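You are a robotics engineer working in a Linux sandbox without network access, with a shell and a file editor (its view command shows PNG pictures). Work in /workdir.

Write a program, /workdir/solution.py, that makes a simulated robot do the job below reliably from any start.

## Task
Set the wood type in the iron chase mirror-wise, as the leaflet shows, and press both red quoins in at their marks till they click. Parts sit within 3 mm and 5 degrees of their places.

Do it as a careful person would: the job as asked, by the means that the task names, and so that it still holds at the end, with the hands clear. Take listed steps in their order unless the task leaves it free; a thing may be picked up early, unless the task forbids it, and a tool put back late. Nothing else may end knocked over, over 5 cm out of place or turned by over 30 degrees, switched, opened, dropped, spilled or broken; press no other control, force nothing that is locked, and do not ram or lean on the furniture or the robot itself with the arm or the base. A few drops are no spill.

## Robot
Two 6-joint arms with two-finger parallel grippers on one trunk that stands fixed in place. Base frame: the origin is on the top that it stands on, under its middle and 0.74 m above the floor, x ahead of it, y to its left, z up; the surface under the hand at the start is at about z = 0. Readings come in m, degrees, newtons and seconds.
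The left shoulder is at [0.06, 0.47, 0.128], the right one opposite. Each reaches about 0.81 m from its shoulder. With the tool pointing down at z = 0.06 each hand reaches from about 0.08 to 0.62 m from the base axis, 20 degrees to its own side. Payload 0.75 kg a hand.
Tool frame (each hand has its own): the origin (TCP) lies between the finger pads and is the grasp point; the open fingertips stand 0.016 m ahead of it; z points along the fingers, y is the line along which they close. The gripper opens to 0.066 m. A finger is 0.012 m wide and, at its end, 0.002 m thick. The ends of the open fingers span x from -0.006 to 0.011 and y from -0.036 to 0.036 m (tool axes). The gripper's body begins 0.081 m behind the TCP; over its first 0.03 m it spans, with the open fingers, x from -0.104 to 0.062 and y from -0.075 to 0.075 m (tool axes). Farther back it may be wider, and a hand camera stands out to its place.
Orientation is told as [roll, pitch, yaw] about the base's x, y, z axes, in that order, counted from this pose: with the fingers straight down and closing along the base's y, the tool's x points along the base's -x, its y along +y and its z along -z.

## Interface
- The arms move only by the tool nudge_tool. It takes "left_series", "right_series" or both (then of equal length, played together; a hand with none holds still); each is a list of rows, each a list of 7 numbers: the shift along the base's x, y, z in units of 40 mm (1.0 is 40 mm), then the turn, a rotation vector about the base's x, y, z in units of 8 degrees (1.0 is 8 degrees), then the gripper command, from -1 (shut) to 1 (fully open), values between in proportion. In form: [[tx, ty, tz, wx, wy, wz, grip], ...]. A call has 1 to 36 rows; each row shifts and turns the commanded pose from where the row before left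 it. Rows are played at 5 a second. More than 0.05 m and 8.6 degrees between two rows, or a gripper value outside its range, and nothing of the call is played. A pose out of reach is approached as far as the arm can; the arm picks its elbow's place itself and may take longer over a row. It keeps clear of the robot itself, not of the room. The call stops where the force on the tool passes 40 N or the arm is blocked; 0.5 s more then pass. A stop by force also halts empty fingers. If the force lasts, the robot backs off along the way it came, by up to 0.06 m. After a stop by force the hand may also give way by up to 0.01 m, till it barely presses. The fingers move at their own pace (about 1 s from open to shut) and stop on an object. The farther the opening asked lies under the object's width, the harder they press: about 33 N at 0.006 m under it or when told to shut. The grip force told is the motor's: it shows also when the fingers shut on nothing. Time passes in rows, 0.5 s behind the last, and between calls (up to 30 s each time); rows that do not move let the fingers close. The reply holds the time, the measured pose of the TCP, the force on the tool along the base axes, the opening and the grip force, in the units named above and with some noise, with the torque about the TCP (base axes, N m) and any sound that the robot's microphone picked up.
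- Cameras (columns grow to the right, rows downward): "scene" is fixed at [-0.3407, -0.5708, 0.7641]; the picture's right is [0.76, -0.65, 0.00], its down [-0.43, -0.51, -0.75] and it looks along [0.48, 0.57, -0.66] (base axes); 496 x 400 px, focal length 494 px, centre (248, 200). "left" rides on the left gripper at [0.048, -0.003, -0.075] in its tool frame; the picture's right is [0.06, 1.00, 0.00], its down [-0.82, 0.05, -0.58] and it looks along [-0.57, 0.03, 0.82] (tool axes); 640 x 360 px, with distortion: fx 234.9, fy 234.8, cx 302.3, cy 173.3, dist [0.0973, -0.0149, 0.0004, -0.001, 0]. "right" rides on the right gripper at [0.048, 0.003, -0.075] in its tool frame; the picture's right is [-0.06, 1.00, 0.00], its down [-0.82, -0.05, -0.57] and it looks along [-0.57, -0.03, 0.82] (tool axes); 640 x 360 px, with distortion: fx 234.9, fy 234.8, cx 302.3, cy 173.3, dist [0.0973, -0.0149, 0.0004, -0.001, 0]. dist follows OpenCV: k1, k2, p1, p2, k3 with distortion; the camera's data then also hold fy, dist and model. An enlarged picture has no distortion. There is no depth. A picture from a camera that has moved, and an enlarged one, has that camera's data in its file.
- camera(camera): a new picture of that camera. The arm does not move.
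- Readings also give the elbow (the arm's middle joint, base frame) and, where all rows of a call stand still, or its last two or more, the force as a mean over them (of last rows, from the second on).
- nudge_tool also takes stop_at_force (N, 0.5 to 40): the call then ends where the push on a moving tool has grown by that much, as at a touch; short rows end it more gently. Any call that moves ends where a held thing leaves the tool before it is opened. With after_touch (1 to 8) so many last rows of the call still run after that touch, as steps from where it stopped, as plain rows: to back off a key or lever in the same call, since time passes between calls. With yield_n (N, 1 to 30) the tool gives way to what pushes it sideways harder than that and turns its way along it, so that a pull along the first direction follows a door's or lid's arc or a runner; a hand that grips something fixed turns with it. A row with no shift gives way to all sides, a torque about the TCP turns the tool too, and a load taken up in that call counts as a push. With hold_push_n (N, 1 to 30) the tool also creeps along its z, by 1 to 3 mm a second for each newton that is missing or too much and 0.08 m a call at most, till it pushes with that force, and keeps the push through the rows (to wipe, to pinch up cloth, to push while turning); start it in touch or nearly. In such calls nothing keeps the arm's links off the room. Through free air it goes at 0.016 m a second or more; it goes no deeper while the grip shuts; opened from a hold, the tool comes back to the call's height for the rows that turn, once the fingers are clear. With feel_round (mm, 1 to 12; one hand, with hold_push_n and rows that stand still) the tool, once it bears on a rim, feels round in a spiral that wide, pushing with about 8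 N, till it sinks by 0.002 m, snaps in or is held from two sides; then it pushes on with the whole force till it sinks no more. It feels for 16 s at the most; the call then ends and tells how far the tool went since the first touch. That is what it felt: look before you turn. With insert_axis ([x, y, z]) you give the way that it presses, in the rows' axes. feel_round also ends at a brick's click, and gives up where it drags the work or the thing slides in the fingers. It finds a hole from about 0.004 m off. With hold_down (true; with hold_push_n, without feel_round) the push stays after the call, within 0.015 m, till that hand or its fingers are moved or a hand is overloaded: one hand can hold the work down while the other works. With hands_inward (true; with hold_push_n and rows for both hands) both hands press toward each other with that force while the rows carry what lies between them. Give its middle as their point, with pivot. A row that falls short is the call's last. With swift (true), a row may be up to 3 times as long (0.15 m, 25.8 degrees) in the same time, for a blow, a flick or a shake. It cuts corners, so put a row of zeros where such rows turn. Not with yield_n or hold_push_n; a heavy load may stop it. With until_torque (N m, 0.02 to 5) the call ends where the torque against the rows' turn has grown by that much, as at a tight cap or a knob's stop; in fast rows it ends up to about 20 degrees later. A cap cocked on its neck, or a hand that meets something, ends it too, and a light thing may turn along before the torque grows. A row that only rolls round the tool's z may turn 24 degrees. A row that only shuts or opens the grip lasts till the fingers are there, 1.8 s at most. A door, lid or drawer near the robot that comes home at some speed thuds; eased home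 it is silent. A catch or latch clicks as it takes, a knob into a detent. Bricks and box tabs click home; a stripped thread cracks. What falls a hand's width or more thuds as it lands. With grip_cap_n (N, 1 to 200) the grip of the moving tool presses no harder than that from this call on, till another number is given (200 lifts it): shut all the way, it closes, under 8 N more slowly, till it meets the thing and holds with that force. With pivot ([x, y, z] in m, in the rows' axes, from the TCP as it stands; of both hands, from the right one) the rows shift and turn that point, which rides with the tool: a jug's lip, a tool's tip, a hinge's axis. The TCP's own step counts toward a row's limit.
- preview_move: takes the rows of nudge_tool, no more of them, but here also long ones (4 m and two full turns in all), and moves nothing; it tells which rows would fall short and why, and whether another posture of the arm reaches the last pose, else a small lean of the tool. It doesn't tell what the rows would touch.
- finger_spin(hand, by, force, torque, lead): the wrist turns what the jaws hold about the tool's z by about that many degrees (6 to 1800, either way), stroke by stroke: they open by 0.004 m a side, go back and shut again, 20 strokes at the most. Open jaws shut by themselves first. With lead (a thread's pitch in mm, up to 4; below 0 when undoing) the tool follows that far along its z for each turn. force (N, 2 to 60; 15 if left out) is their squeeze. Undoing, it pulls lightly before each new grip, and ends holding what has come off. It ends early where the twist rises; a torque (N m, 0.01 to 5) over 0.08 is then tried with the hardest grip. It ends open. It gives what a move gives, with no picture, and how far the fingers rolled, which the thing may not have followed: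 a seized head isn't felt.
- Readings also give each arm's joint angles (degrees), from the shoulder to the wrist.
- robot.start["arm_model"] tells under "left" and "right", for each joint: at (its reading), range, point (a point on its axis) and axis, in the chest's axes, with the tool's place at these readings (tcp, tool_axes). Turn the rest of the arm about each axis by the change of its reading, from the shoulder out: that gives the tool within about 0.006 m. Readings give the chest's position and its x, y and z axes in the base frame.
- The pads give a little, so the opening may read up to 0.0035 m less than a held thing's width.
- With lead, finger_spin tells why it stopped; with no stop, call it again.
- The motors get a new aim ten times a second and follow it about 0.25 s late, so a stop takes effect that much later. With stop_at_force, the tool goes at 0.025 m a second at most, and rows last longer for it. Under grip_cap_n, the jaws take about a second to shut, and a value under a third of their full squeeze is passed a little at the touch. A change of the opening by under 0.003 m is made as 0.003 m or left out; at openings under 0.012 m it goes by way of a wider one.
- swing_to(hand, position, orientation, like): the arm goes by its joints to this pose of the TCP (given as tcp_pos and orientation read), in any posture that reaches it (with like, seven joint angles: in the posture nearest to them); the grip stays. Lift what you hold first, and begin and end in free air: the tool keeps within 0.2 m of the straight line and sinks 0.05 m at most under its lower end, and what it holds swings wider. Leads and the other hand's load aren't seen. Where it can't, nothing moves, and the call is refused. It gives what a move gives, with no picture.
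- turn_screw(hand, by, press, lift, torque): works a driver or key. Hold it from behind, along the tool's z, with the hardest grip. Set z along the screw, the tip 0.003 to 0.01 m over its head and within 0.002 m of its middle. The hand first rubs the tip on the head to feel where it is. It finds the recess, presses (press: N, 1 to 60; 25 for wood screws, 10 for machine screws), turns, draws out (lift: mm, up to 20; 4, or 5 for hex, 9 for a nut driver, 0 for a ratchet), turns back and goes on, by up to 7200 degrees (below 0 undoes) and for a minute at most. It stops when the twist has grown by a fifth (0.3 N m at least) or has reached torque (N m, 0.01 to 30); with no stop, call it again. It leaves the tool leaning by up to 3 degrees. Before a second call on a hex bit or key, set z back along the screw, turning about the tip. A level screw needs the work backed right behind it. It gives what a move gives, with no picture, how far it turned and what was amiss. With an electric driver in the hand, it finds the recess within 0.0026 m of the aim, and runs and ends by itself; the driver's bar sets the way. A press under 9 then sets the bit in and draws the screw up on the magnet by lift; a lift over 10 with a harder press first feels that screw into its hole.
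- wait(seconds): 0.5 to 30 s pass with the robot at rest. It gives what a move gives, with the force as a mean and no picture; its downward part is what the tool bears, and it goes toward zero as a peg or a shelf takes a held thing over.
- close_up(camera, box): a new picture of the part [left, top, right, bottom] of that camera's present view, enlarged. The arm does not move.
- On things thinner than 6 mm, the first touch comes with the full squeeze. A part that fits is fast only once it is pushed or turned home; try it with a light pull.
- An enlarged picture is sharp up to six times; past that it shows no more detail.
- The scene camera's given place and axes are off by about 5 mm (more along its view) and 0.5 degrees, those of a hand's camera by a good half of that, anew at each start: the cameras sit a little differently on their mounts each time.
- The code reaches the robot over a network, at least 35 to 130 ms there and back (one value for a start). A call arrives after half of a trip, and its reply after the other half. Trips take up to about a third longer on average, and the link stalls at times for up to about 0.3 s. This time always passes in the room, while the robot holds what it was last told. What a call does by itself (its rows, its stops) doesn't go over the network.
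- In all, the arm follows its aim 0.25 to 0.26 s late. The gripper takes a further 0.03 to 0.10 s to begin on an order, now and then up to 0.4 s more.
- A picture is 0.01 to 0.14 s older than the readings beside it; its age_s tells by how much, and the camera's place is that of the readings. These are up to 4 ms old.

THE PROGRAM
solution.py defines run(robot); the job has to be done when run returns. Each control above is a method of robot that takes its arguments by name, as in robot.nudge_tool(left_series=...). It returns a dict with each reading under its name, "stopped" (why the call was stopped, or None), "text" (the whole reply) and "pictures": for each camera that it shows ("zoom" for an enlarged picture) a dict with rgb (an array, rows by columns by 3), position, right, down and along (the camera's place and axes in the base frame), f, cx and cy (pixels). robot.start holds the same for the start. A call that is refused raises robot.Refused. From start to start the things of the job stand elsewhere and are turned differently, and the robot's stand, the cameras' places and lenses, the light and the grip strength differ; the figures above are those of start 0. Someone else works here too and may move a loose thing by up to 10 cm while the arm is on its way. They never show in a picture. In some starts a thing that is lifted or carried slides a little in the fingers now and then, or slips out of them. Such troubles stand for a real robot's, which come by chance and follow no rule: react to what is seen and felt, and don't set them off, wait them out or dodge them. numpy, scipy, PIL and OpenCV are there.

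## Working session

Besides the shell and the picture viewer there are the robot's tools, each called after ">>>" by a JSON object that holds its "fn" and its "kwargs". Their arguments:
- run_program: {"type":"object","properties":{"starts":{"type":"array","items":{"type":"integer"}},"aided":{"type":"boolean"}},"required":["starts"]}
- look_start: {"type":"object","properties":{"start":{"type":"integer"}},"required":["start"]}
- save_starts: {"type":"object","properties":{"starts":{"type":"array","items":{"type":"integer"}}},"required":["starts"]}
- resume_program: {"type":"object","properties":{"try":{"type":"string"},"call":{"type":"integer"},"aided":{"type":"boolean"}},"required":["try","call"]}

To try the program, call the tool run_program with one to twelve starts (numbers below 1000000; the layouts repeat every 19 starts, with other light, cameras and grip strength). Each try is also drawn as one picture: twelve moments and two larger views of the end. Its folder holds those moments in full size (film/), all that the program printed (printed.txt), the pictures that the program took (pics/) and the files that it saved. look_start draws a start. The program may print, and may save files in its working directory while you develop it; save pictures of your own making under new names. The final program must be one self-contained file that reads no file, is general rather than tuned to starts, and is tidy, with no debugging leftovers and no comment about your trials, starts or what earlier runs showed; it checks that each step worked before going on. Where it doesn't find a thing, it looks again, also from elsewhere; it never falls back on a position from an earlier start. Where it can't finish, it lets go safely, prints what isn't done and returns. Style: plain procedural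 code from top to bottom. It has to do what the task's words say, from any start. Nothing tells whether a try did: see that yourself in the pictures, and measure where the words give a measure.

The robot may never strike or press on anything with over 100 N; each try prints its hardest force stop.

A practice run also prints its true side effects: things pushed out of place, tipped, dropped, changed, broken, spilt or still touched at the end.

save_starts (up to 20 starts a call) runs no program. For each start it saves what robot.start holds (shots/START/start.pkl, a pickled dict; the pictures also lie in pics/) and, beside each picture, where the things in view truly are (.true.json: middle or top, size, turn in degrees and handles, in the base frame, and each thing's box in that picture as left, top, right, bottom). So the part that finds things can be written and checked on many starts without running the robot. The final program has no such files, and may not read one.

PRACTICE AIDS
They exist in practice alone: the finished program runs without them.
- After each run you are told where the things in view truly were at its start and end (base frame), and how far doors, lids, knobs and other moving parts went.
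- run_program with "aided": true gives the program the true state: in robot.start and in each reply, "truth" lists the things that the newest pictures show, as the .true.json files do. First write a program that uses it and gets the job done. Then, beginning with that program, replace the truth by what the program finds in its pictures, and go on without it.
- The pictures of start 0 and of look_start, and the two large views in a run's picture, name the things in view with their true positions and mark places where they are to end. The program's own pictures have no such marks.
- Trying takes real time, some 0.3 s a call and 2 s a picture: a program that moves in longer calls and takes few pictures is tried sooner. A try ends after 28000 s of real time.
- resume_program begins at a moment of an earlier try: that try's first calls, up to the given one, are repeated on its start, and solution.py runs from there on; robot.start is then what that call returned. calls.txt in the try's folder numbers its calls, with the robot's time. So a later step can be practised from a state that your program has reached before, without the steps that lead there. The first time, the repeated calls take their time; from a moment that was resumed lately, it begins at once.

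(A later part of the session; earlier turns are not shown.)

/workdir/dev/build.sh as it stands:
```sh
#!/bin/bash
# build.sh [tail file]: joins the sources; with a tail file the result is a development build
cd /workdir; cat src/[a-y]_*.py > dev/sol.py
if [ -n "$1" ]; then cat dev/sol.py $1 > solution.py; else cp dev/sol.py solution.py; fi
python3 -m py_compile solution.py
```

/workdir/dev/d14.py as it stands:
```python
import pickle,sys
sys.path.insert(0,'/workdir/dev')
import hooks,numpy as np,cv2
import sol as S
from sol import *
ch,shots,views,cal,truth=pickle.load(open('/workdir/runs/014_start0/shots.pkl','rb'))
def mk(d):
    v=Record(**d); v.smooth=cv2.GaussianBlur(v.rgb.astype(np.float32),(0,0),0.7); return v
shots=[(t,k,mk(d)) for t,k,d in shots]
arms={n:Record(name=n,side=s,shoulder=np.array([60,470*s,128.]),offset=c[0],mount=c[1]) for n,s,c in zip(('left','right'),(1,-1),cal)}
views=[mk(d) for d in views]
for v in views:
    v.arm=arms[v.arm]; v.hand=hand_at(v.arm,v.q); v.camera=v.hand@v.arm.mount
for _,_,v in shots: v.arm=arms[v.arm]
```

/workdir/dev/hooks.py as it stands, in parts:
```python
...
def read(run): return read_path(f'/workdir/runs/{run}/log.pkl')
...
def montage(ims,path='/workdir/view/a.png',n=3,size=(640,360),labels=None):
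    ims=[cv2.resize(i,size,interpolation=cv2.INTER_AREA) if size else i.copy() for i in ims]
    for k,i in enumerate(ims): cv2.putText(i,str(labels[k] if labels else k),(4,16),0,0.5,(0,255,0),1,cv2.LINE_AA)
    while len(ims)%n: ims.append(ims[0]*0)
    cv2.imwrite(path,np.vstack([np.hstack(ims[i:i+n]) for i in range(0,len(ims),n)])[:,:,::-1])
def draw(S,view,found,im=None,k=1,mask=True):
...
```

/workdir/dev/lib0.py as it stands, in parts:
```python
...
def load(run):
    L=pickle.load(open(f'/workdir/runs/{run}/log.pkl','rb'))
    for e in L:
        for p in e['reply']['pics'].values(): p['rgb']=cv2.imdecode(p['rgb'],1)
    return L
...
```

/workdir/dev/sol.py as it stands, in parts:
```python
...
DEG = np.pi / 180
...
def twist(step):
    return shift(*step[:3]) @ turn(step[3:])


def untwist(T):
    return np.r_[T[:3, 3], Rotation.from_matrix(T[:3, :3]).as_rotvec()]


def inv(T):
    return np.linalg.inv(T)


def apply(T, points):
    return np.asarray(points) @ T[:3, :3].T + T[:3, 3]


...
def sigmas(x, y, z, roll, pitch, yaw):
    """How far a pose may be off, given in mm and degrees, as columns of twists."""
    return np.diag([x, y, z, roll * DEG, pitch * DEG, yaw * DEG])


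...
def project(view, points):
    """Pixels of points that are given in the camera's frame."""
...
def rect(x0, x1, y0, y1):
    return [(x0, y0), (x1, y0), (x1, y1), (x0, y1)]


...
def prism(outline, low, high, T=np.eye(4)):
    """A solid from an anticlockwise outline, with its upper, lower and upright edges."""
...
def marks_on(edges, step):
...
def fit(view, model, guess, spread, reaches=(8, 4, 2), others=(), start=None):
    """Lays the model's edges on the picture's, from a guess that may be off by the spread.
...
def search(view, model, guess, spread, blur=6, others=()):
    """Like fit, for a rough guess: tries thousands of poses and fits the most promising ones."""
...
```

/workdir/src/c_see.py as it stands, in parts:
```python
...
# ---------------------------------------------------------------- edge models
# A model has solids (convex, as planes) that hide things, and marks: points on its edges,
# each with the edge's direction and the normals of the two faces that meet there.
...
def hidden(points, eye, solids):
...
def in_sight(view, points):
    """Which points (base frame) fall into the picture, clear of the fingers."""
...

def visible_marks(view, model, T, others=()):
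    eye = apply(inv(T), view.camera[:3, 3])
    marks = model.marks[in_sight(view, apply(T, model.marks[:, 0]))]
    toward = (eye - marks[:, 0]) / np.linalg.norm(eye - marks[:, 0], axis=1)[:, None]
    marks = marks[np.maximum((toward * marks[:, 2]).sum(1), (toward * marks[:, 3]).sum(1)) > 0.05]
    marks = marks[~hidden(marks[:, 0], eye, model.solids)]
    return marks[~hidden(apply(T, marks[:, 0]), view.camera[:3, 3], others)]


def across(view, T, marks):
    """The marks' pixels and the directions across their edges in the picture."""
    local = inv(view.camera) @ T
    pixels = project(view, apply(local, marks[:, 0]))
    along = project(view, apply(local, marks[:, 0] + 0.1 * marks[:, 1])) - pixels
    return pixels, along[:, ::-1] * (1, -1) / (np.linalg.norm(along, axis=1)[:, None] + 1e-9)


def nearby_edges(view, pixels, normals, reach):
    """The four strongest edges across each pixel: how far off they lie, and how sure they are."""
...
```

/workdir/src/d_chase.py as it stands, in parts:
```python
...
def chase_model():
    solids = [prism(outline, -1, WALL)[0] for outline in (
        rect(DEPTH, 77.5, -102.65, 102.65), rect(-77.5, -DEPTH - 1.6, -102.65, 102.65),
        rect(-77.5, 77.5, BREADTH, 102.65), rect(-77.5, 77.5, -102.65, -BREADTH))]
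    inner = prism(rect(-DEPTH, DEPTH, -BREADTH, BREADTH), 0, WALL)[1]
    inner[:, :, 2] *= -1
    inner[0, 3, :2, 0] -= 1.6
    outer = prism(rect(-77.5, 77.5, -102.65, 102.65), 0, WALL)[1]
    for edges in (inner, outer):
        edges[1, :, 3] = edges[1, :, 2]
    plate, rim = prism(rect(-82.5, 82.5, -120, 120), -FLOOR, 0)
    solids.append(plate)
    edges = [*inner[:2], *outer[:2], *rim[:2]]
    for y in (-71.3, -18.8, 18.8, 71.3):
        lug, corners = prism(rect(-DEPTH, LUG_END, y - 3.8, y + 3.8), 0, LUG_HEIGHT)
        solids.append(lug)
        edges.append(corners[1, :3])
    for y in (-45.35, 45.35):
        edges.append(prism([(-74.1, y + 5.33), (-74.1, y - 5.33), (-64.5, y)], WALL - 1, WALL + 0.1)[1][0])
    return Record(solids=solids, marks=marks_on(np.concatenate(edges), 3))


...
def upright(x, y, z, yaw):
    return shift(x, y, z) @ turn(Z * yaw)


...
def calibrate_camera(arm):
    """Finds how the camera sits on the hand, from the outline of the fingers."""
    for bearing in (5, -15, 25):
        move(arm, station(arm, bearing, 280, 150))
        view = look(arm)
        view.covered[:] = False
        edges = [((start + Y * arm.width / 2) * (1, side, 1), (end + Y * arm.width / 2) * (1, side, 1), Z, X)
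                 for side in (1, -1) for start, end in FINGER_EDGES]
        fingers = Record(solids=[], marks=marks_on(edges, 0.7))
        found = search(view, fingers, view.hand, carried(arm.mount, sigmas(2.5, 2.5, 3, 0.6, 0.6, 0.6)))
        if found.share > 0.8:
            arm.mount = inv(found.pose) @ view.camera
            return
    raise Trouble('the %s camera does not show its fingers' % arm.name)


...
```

View /workdir/view/a.png

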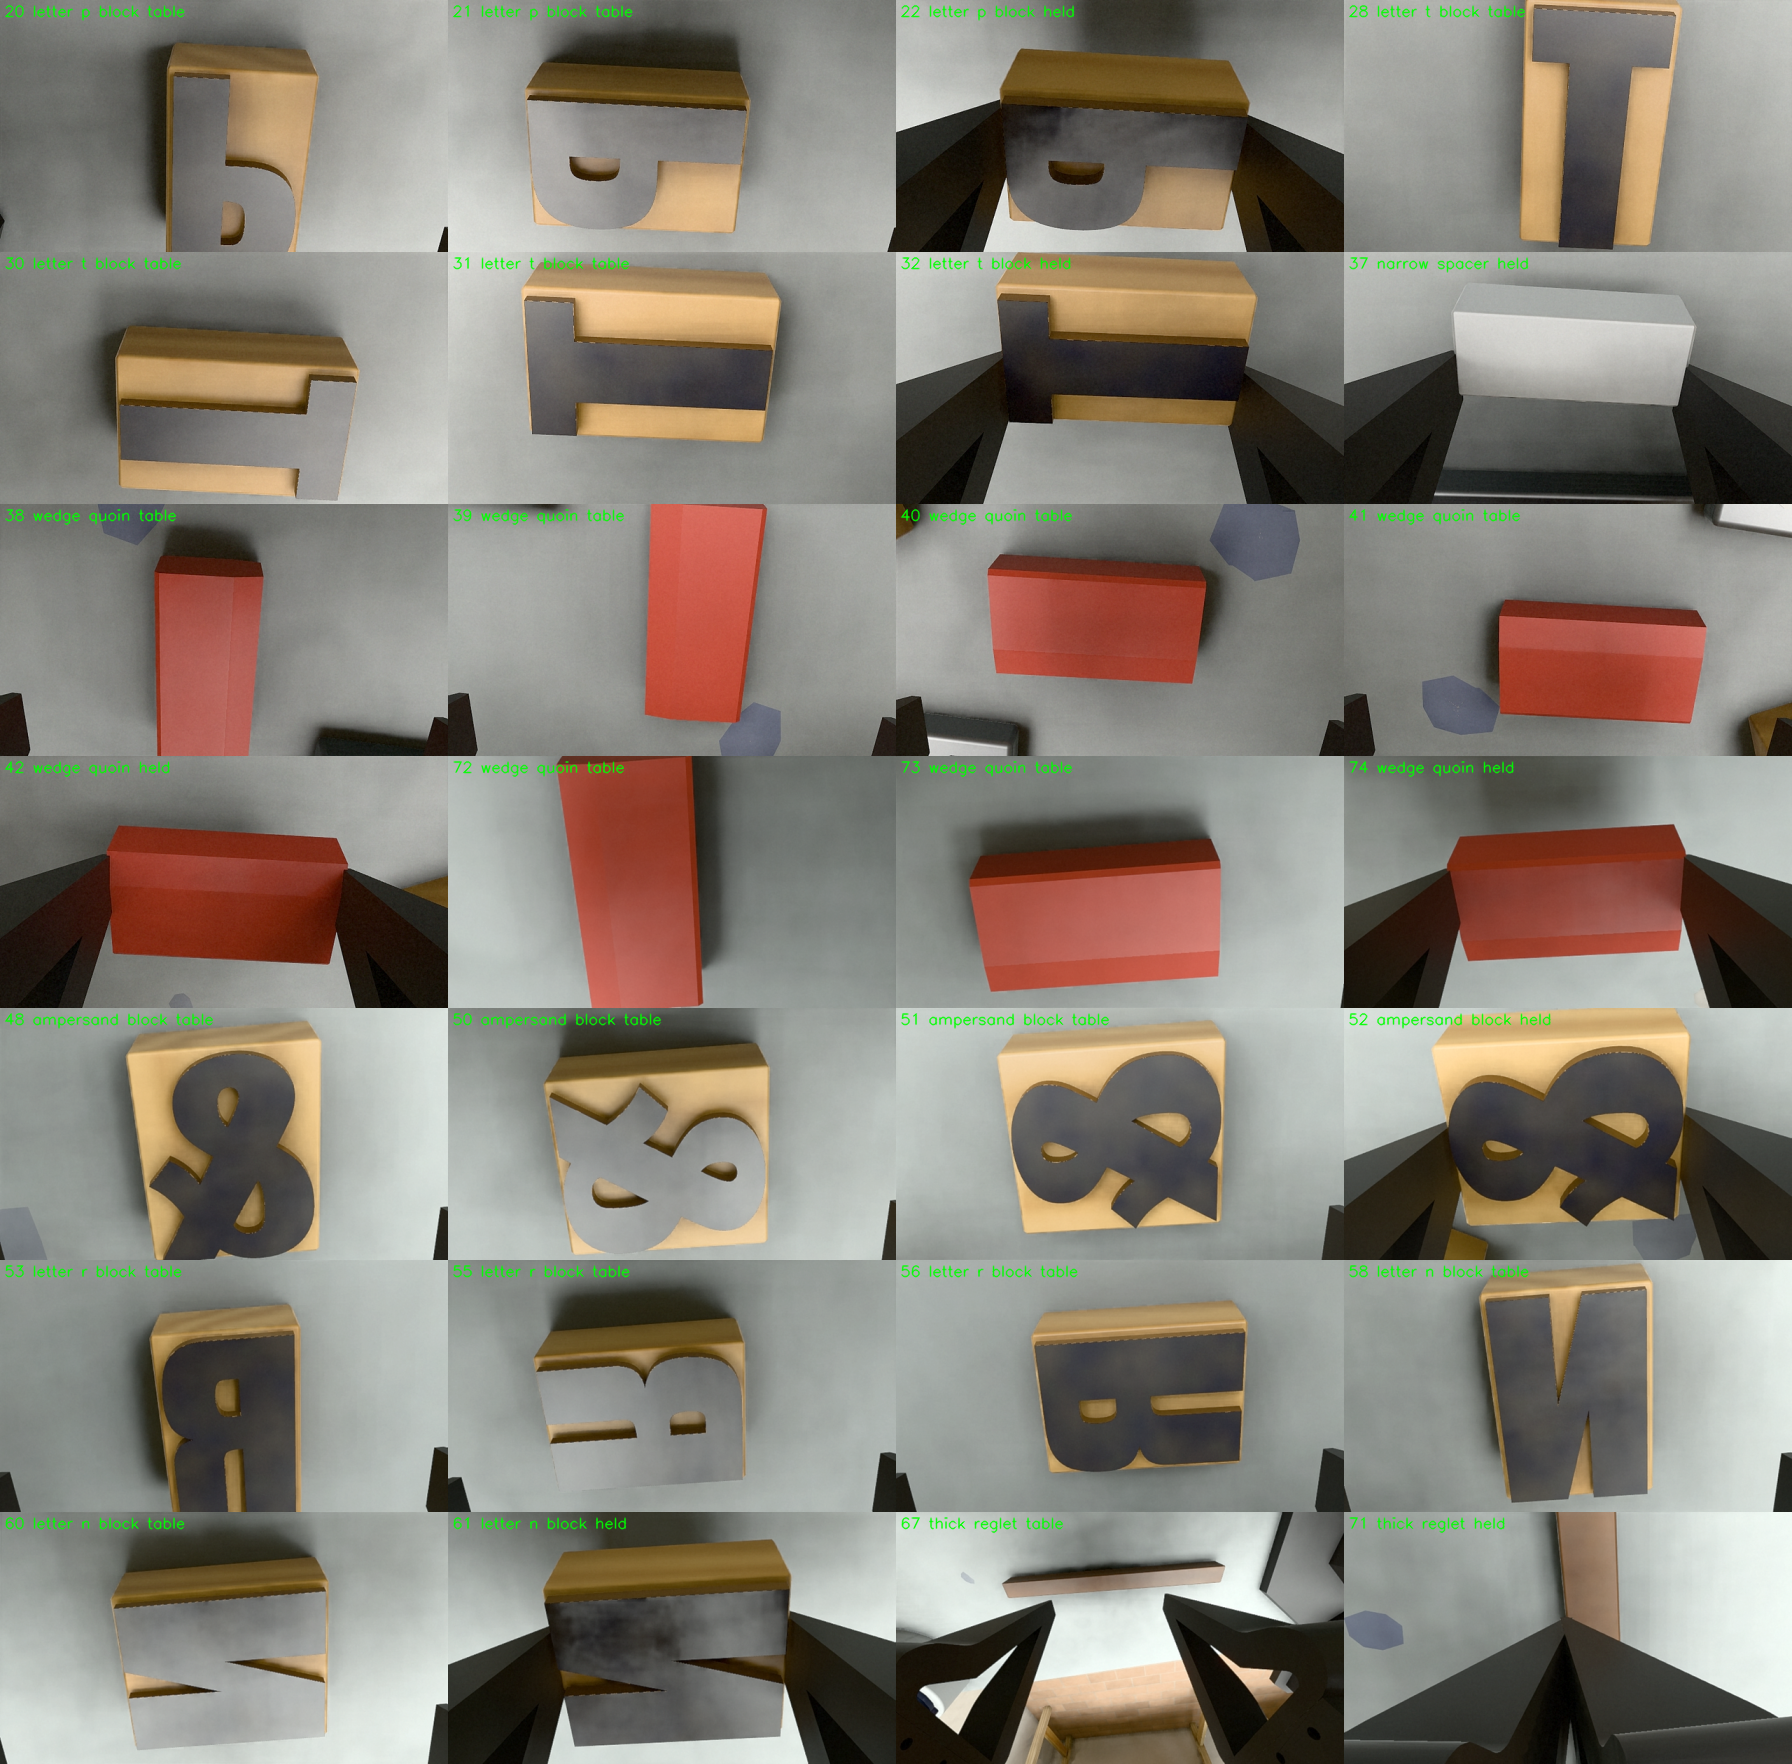

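```bash
cd /workdir/dev; cat > g1.py <<'E'
from d14 import *
W=dict(p=28,o=31,t=25,s=26,a=36,r=30,i=14,n=32)
def key(t): return t['name'][7] if t['name'].startswith('letter') else 'a' if t['name'].startswith('amp') else None
def boxmodel(w,l,h,step=0.7):
    solid,e=prism(rect(-w/2,w/2,-l/2,l/2),0,h)
    return Record(solids=[solid],marks=marks_on(np.concatenate(e),step))
def woodness(v):
    s=v.smooth+8
    return np.log(s[...,0]/s[...,2])
def ortho(v,T,z,w,px=8,img=None):
    x,y=np.meshgrid((np.arange(40*px)+.5)/px-20,23-(np.arange(46*px)+.5)/px)
    P=apply(inv(v.camera)@T,np.stack([x,y,0*x+z],-1))
    return cv2.remap(v.rgb if img is None else img,project(v,P).astype(np.float32),None,cv2.INTER_LINEAR)
if __name__=='__main__':
    out={};ims=[]
    for i,(t,k,v) in enumerate(shots):
        g=key(t)
        if not g or k!='table': continue
        c=np.array(t['centre'])*1000
        if g=='i':
            pass
        T=upright(c[0],c[1],0,t['yaw']*DEG)
        small=Record(**vars(v)); f=0.4
        small.rgb=cv2.resize(v.rgb,None,fx=f,fy=f,interpolation=cv2.INTER_AREA);small.smooth=cv2.GaussianBlur(small.rgb.astype(np.float32),(0,0),.7)
        small.focal=v.focal*f;small.centre=(v.centre+.5)*f-.5;small.covered=cv2.resize(v.covered.astype(np.uint8),small.rgb.shape[1::-1])>0
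        m=boxmodel(W[g],42,20)
        r=search(small,m,T,sigmas(4,4,3,.5,.5,1.5))
        r=fit(v,m,r.pose,sigmas(1,1,2,1,1,1))
        out[i]=r.pose
        print(i,g,round(r.share,2),untwist(inv(T)@r.pose)/[1,1,1,DEG,DEG,DEG])
        ims.append((i,ortho(v,r.pose,23,W[g],4)))
    pickle.dump(out,open('g1.pkl','wb'))
    hooks.montage([b for a,b in ims],n=10,size=None,labels=[a for a,b in ims])
E
python3 g1.py
```

```text
0 o 0.32 [-4.46 -3.67 -3.53  1.25 -1.06 -0.09]
1 o 0.61 [-4.51  6.62 -4.41 -0.25 -0.74  0.02]
2 o 0.58 [-4.49  6.26 -3.86 -0.37  0.75  0.  ]
3 o 0.58 [-4.35  6.44 -3.15 -1.08 -1.16  0.36]
5 s 0.63 [ 7.34 -6.01 -1.1  -0.32  0.95  0.44]
6 s 0.5 [ 8.16 -5.58 -1.33 -0.48 -0.5   0.62]
7 s 0.6 [ 7.68 -7.1  -3.94 -0.51  0.26  0.44]
8 s 0.53 [ 8.39 -6.81 -4.31 -0.66 -0.65  0.71]
19 p 0.63 [-3.84  6.7  -2.54  0.44  0.3   0.69]
20 p 0.65 [-3.5   6.53 -4.64 -0.36  0.73  0.56]
21 p 0.71 [-3.86  6.23 -3.91 -0.68 -0.05  0.86]
23 i 0.0 [-0. -0.  0.  0.  0. -0.]
24 i 0.0 [-0. -0.  0.  0.  0. -0.]
25 i 0.0 [-0. -0.  0.  0.  0. -0.]
26 i 0.0 [-0. -0.  0.  0.  0. -0.]
28 t 0.7 [ 5.45  3.16 -3.88  2.06 -0.39  0.74]
29 t 0.68 [ 5.36  3.42 -6.31 -1.19  0.43  0.63]
30 t 0.64 [ 5.87  3.28 -3.72  0.14  0.29  0.59]
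31 t 0.61 [ 5.23  3.29 -3.74 -0.15  0.06  0.61]
43 t 0.68 [ 0.72  3.63 -3.8   1.75 -0.21  0.32]
44 t 0.73 [ 3.06  5.14 -6.24 -0.76 -0.37  0.25]
45 t 0.71 [ 2.47  3.22 -3.44 -0.23 -0.24  0.29]
46 t 0.51 [ 1.15  5.36 -3.52 -0.5  -0.53  0.49]
48 a 0.57 [ 2.32 -2.06 -3.51 -0.1  -0.36  0.42]
49 a 0.55 [ 4.17 -1.67 -2.33 -0.41  0.32  0.37]
50 a 0.67 [ 3.59 -2.79 -3.96 -0.5   0.6   0.33]
51 a 0.47 [ 2.62 -0.74 -3.62  0.06  0.3   0.31]
53 r 0.58 [ 1.48 -6.87 -3.2   1.2  -1.18  0.34]
54 r 0.42 [ 4.27 -4.13 -3.14  0.92 -3.98  0.16]
55 r 0.58 [ 2.84 -7.26 -2.66 -0.16  0.92  0.23]
56 r 0.51 [ 1.16 -5.23 -2.31 -0.08 -0.22  0.22]
58 n 0.51 [-1.8  -0.73 -0.69  0.17 -0.06  0.57]
59 n 0.44 [-3.26 -0.55 -2.3   2.75 -0.5   1.02]
60 n 0.55 [-2.5   0.46 -1.92 -1.02 -1.08  0.88]
62 s 0.7 [ 3.24 -0.84 -1.16 -0.41  0.12  0.54]
63 s 0.67 [ 4.84 -0.7   0.31  0.35  0.23  0.5 ]
64 s 0.51 [ 4.19 -2.04 -1.95 -1.56  0.02  0.3 ]
65 s 0.62 [ 4.05 -0.07 -1.97 -1.77  0.05  0.85]
```

View /workdir/view/a.png

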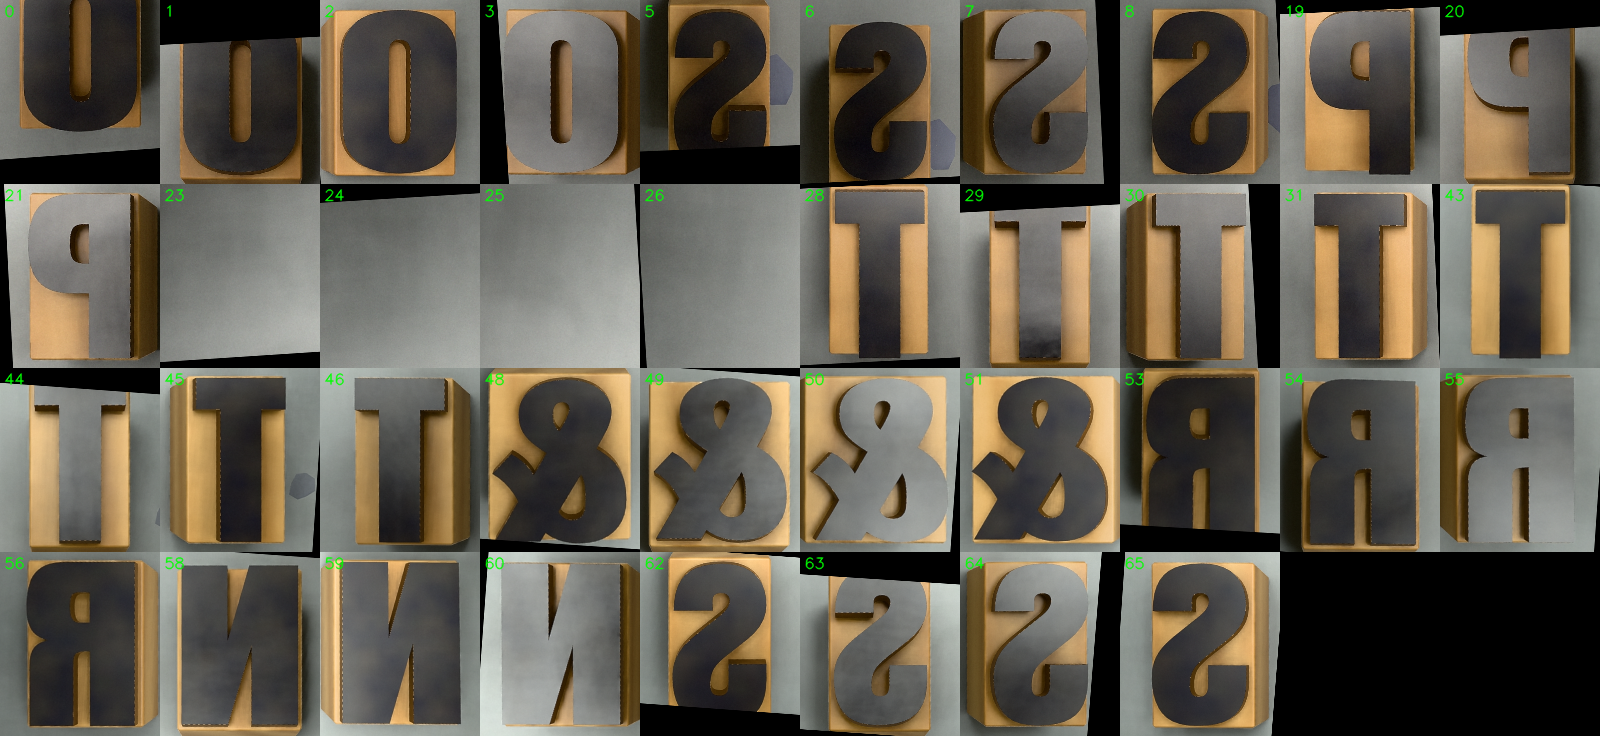

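```bash
cd /workdir/dev; python3 -c "
from d14 import *
a=[cv2.resize(shots[i][2].rgb[y:y+150,x:x+200],None,fx=4,fy=4,interpolation=cv2.INTER_CUBIC) for i,x,y in ((31,90,0),(31,320,150),(30,340,90),(12,300,80))]
hooks.montage(a,n=2,size=None)
"
```

```text
(no output)
```

View /workdir/view/a.png

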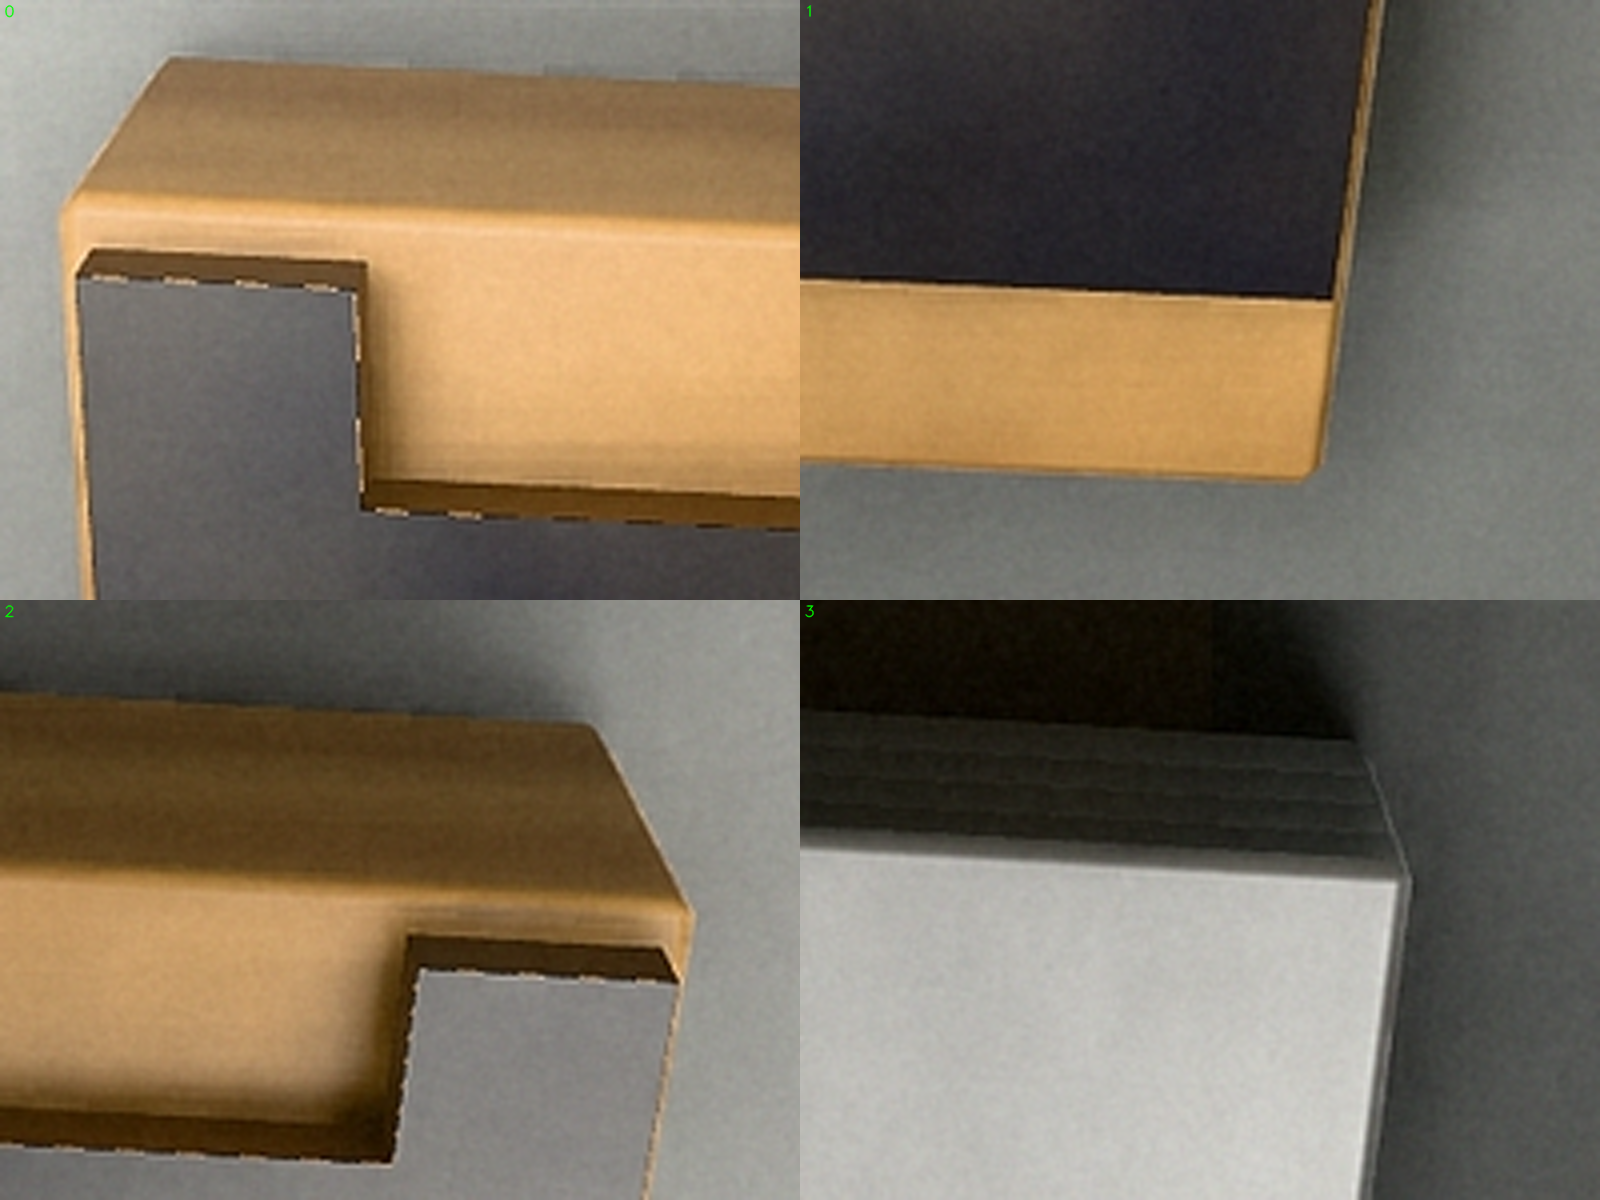

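```bash
cd /workdir; python3 - <<'E'
p='src/c_see.py';s=open(p).read()
old=s[s.index("def visible_marks"):s.index("def across")]
new='''def visible_marks(view, model, T, others=()):
    """The marks that the view shows, each moved to where the eye sees its bevelled edge."""
    eye = apply(inv(T), view.camera[:3, 3])
    marks = model.marks[in_sight(view, apply(T, model.marks[:, 0]))]
    toward = (eye - marks[:, 0]) / np.linalg.norm(eye - marks[:, 0], axis=1)[:, None]
    facing = (toward[:, None] * marks[:, 2:]).sum(2)
    shown = ((facing.max(1) > 0.05) & ~hidden(marks[:, 0], eye, model.solids)
             & ~hidden(apply(T, marks[:, 0]), view.camera[:3, 3], others))
    share = np.where(facing.min(1) > 0, 0.5, abs(facing[:, 0]) > abs(facing[:, 1]))[:, None]
    marks[:, 0] -= model.bevel * (share * marks[:, 2] + (1 - share) * marks[:, 3])
    return marks[shown]


'''
s=s.replace(old,new)
s=s.replace("# A model has solids (convex, as planes) that hide things, and marks: points on its edges,","# A model has a bevel, solids (convex, as planes) that hide things, and marks: points on its edges,")
open(p,'w').write(s)
p='src/d_chase.py';s=open(p).read()
s=s.replace("Record(solids=solids, marks","Record(bevel=0, solids=solids, marks").replace("Record(solids=[], marks","Record(bevel=0, solids=[], marks")
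open(p,'w').write(s)
E
dev/build.sh dev/t2.py; cd dev; cat > g2.py <<'E'
from g1 import *
from scipy.ndimage import gaussian_filter1d
poses=pickle.load(open('g1.pkl','rb'))
SEED=dict(o=2,s=65,p=21,t=31,a=51,r=56,n=59)
def resample(c,step):
    c=np.r_[c,c[:1]];d=np.r_[0,np.cumsum(np.linalg.norm(np.diff(c,axis=0),axis=1))]
    t=np.linspace(0,d[-1],int(d[-1]/step),endpoint=False)
    return np.c_[np.interp(t,d,c[:,0]),np.interp(t,d,c[:,1])]
def seed(g):
    v=shots[SEED[g]][2];px=10
    wd=ortho(v,poses[SEED[g]],23,0,px,woodness(v));br=ortho(v,poses[SEED[g]],23,0,px,v.smooth.mean(2))
    x,y=np.meshgrid((np.arange(40*px)+.5)/px-20,23-(np.arange(46*px)+.5)/px)
    m=((wd<0.3)&(abs(x)<W[g]/2-0.9)&(abs(y)<20.3)).astype(np.uint8)
    m=cv2.morphologyEx(m,cv2.MORPH_OPEN,np.ones((5,5)))
    cs,_=cv2.findContours(m,cv2.RETR_LIST,cv2.CHAIN_APPROX_NONE)
    return [resample(np.c_[(c[:,0,0]+.5)/px-20,23-(c[:,0,1]+.5)/px],0.5) for c in cs if cv2.contourArea(c)>8*px*px]
def tang(c):
    t=np.roll(c,-1,0)-np.roll(c,1,0);return t/np.linalg.norm(t,axis=1)[:,None]
def model(w,hb,c,loops):
    solid,e=prism(rect(-w/2,w/2,-21,21),0,hb)
    e[1,:,3]=-Z
    body=marks_on(np.concatenate(e),0.7)
    P=np.concatenate(loops);Tn=np.concatenate([tang(l) for l in loops])
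    gl=np.stack([np.c_[P,np.full(len(P),23+c)],np.c_[Tn,0*P[:,0]],np.tile(Z,(len(P),1)),np.tile(Z,(len(P),1))],1)
    hull=cv2.convexHull(P.astype(np.float32),clockwise=False);hull=cv2.approxPolyDP(hull,0.2,True)[:,0]
    m=np.r_[body,gl]
    return Record(bevel=c,solids=[solid,prism(hull,hb,23)[0]],marks=m,nb=len(body))
def ids(v,m,T):
    mm=Record(**vars(m));mm.marks=m.marks.copy();mm.marks[:,1]*=(1+np.arange(len(m.marks)))[:,None]
    k=visible_marks(v,mm,T);n=np.linalg.norm(k[:,1],axis=1);k[:,1]/=n[:,None]
    return k,np.round(n).astype(int)-1
def adjust(g,w,hb,c,loops,reach,free):
    I=[i for i,(t,k,v) in enumerate(shots) if key(t)==g and i in poses]
    m=model(w,hb,c,loops);n=sum(map(len,loops));N=3+n+6*len(I);H=np.zeros((N,N));b=np.zeros(N);sh=[]
    Tn=np.concatenate([tang(l) for l in loops]);Nn=Tn[:,::-1]*(1,-1)
    alt=[model(w+.01,hb,c,loops),model(w,hb+.01,c,loops),model(w,hb,c+.01,loops)]
    for j,i in enumerate(I):
        v=shots[i][2];T=poses[i];k,ix=ids(v,m,T);pix,nor=across(v,T,k)
        pl,pw=nearby_edges(v,pix,nor,reach);sg=max(.6,reach*.35)
        lk=pw*np.exp(-.5*(pl/sg)**2);wt=lk/(lk.sum(1,keepdims=True)+.2);r=(wt*pl).sum(1)/(wt.sum(1)+1e-9);wt=wt.sum(1)/4
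        sh.append(lk.max(1).mean())
        d=lambda P,T=T:((project(v,apply(inv(v.camera)@T,P))-pix)*nor).sum(1)*100
        J=np.zeros((len(k),N));isg=ix>=m.nb
        for a in range(6): J[:,3+n+6*j+a]=d(k[:,0],T@twist(.01*sigmas(1,1,1,1,1,1)[a]))
        raw=m.marks[ix,0]
        for a in range(2):
            if len(alt[a].marks)==len(m.marks): J[:,a]=d(k[:,0]+alt[a].marks[ix,0]-raw)*~isg
        J[:,2]=d(k[:,0]+(k[:,0]-raw)/c*.01)*~isg
        P=k[:,0].copy();P[isg,:2]+=.01*Nn[ix[isg]-m.nb];J[np.where(isg)[0],3+ix[isg]-m.nb]=d(P)[isg]
        crease=~isg&(((apply(inv(T),v.camera[:3,3])-k[:,0])[:,None]*k[:,2:]).sum(2).min(1)>0);wt[crease]*=.2
        H+=J.T@(J*wt[:,None]);b+=J.T@(wt*r)
    H+=np.diag(np.r_[np.where(free,1,1e8),np.full(n,.5),np.full(6*len(I),.3)])
    x=np.linalg.solve(H,b)
    for j,i in enumerate(I): poses[i]=poses[i]@twist(sigmas(1,1,1,1,1,1)@x[3+n+6*j:9+n+6*j])
    out=[];a=0
    for l in loops:
        out.append(resample(l+gaussian_filter1d(x[3+a:3+a+len(l)],.6,mode='wrap')[:,None]*Nn[a:a+len(l)],.5));a+=len(l)
    return w+x[0],hb+x[1],c+x[2],out,np.mean(sh)
if __name__=='__main__':
    G={}
    poses[0]=poses[1].copy();del poses[0]
    for i,(t,k,v) in enumerate(shots):
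        if k=='held' and key(t) and key(t)!='i':
            T=inv(shots[i-1][2].hand)@poses[i-1];poses[i]=v.hand@upright(T[0,3],0,-17,0 if T[1,1]>0 else np.pi)
    for g in SEED:
        w,hb,c,loops=W[g],20,.55,seed(g)
        for i in poses:
            if key(shots[i][0])==g:
                m=model(w,hb,c,loops);v=shots[i][2]
                poses[i]=fit(v,m,poses[i],sigmas(3,3,4,2,2,2),(30,16,8,4) if shots[i][1]=='held' else (12,8,4)).pose
        for it,reach in enumerate((6,5,4,3,3,3,2,2,2,2)):
            w,hb,c,loops,s=adjust(g,w,hb,c,loops,reach,[it>1]*3)
        P=np.concatenate(loops)
        print(g,np.round([w,hb,c,s],2),P.min(0),P.max(0),[round(poses[i][2,3],1) for i in poses if key(shots[i][0])==g])
        G[g]=(w,hb,c,loops)
    pickle.dump((G,poses),open('g2.pkl','wb'))
E
time python3 g2.py
```

```text
o [30.76 19.91  0.61  0.74] [-14.03 -20.14] [14.87 20.1 ] [np.float64(-2.4), np.float64(-2.1), np.float64(-2.1), np.float64(22.1)]
s [26.35 19.75  0.78  0.81] [-11.68 -20.04] [11.7  20.04] [np.float64(-2.2), np.float64(-2.0), np.float64(-2.5), np.float64(-2.2), np.float64(-0.3), np.float64(-0.2), np.float64(-0.5), np.float64(-0.3), np.float64(22.3), np.float64(24.5)]
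p [28.07 19.62  0.52  0.68] [-13.61 -20.36] [12.57 20.55] [np.float64(-2.0), np.float64(-2.4), np.float64(-2.4), np.float64(24.8)]
t [24.78 19.76  0.45  0.72] [-11.14 -20.36] [11.05 20.32] [np.float64(-2.0), np.float64(-2.0), np.float64(-1.2), np.float64(-2.3), np.float64(-1.9), np.float64(-1.7), np.float64(-1.5), np.float64(-1.1), np.float64(22.7), np.float64(23.3)]
a [35.83 19.74  0.75  0.75] [-16.14 -20.08] [16.4  20.39] [np.float64(-0.8), np.float64(-0.7), np.float64(-0.9), np.float64(-0.7), np.float64(23.9)]
r [29.53 20.46  0.13  0.65] [-14.64 -20.56] [13.53 20.68] [np.float64(-1.6), np.float64(-1.1), np.float64(-1.4), np.float64(-1.9), np.float64(23.7)]
n [32.51 20.46  0.52  0.79] [-14.85 -20.72] [14.93 20.54] [np.float64(-3.1), np.float64(-3.2), np.float64(-2.6), np.float64(22.0)]
real	0m5.274s
user	0m9.013s
sys	0m0.363s
```

```bash
cd /workdir/dev; sed -i 's/W\[g\],20,.55,seed(g)/W[g],20,.6,seed(g)/; s/\[it>1\]\*3/[it>1,0,0]/; s/(6,5,4,3,3,3,2,2,2,2)/(10,8,8,6,6,5,4,3,3,3,2,2,2,2)/; s/\[round(poses\[i\]\[2,3\],1) for i in poses if key(shots\[i\]\[0\])==g\]/np.array([poses[i][2,3] for i in poses if key(shots[i][0])==g])/' g2.py; python3 g2.py; python3 -c "
from g2 import *
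G,poses=pickle.load(open('g2.pkl','rb'))
ims=[]
for i in (3,9,22,30,50,55,60,53,8):
    t,k,v=shots[i];m=model(*G[key(t)]);r=fit(v,m,poses[i],sigmas(1,1,1,1,1,1),(2,))
    ims.append(hooks.draw(S,v,r,mask=False))
hooks.montage(ims,n=3)
"
```

```text
o [30.8  20.    0.6   0.75] [-14.07 -20.14] [14.81 20.11] [-2.43 -2.15 -2.2  21.96]
s [26.25 20.    0.6   0.78] [-11.74 -20.12] [11.73 20.11] [-2.35 -2.24 -2.87 -2.62 -0.58 -0.51 -0.91 -0.74 21.92 24.16]
p [27.54 20.    0.6   0.61] [-13.36 -20.07] [12.39 20.59] [ 0.5  -0.45 -1.92 25.17]
t [24.84 20.    0.6   0.72] [-11.2  -20.44] [11.01 20.31] [-2.22 -2.07 -1.38 -2.41 -2.09 -1.77 -1.06 -1.05 22.75 23.16]
a [35.8  20.    0.6   0.73] [-16.29 -20.5 ] [16.47 20.48] [-1.28 -1.16 -1.45 -1.28 23.48]
r [29.31 20.    0.6   0.67] [-14.52 -20.2 ] [13.25 20.2 ] [ 0.34  0.92  0.54  0.42 24.91]
n [32.67 20.    0.6   0.77] [-14.8  -20.51] [14.9  20.55] [-2.91 -2.96 -2.33 22.12]
```

View /workdir/view/a.png

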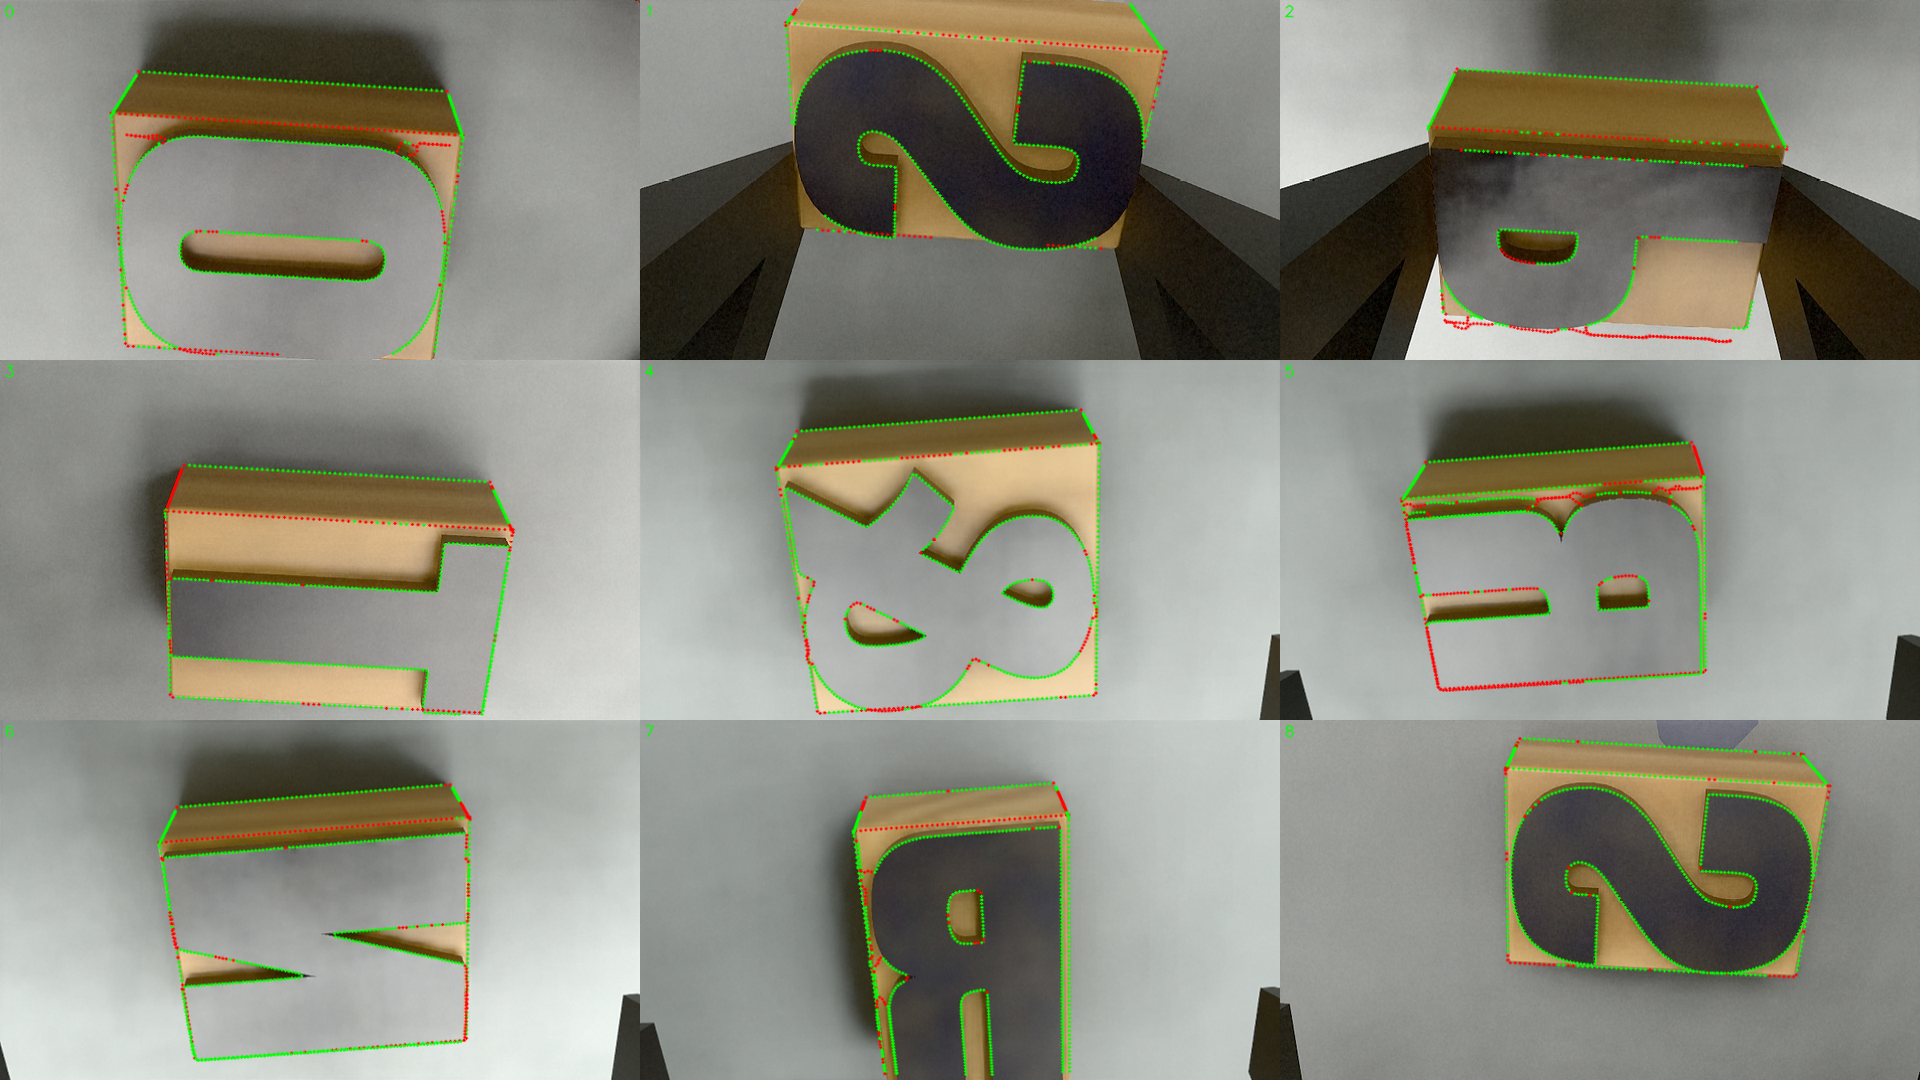

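```bash
cd /workdir/dev; python3 - <<'E'
s=open('g2.py').read()
s=s.replace("SEED=dict(o=2,s=65,p=21,t=31,a=51,r=56,n=59)","SEED=dict(o=2,s=65,p=19,t=31,a=51,r=56,n=59)")
s=s.replace("m=((wd<0.3)&(abs(x)<W[g]/2-0.9)&(abs(y)<20.3)).astype(np.uint8)","m=((wd<0.3)&(abs(x)<W[g]/2+1)&(abs(y)<21.5)&(br>3)&(br<dict(o=75,s=90,p=88,t=90,a=110,r=100,n=105)[g])).astype(np.uint8)")
s=s.replace("m=cv2.morphologyEx(m,cv2.MORPH_OPEN,np.ones((5,5)))","m=cv2.morphologyEx(m,cv2.MORPH_OPEN,np.ones((9,9)));m=cv2.morphologyEx(m,cv2.MORPH_CLOSE,np.ones((3,3)))")
s=s.replace("    return [resample(np.c_[(c[:,0,0]+.5)/px-20,23-(c[:,0,1]+.5)/px],0.5) for c in cs if cv2.contourArea(c)>8*px*px]",
"    return norm([resample(np.c_[(c[:,0,0]+.5)/px-20,23-(c[:,0,1]+.5)/px],0.5) for c in cs if cv2.contourArea(c)>8*px*px])\ndef norm(L):\n    P=np.concatenate(L);lo,hi=P.min(0),P.max(0);return [(l-(lo+hi)/2)*40.06/(hi-lo)[1] for l in L]")
s=s.replace("(10,8,8,6,6,5,4,3,3,3,2,2,2,2)","(4,4,3,3,3,2,2,2,2)")
s=s.replace("        P=np.concatenate(loops)\n        print","            if it<6: loops=norm(loops)\n        P=np.concatenate(loops)\n        print")
open('g2.py','w').write(s)
E
python3 g2.py; python3 -c "
from g2 import *
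G,poses=pickle.load(open('g2.pkl','rb'))
ims=[]
for g in G:
    im=cv2.resize(ortho(shots[SEED[g]][2],poses[SEED[g]],23,0,10),None,fx=1,fy=1)
    for l in G[g][3]:
        cv2.polylines(im,[np.round((np.c_[(l[:,0]+20)*10,(23-l[:,1])*10]-.5)*8).astype(np.int32)],True,(0,255,0),1,cv2.LINE_AA,3)
    ims.append(im)
hooks.montage(ims,n=4,size=None)
"
```

```text
o [30.84 20.    0.6   0.76] [-14.09 -20.12] [13.99 20.11] [-2.4  -2.08 -2.22 21.91]
s [26.29 20.    0.6   0.79] [-11.75 -20.1 ] [11.74 20.11] [-2.47 -2.36 -2.96 -2.69 -0.72 -0.61 -0.97 -0.81 21.89 24.12]
p [27.97 20.    0.6   0.48] [-13.53 -20.17] [13.69 20.02] [-1.79 -2.19 -1.56 24.81]
t [24.8  20.    0.6   0.43] [ -8.53 -20.09] [ 8.5 20.3] [-1.85 -0.89 -1.01 -1.8  -1.86 -4.27 -1.14 -0.91 22.66 23.94]
a [35.8  20.    0.6   0.73] [-16.22 -20.15] [16.48 20.11] [-1.27 -1.14 -1.43 -1.27 23.49]
r [29.35 20.    0.6   0.51] [-14.35 -20.14] [14.26 19.98] [-4.61 -2.98 -0.47  0.9  24.91]
n [32.67 20.    0.6   0.63] [-14.75 -20.19] [14.89 20.27] [-3.1  -2.85 -2.31 22.2 ]
```

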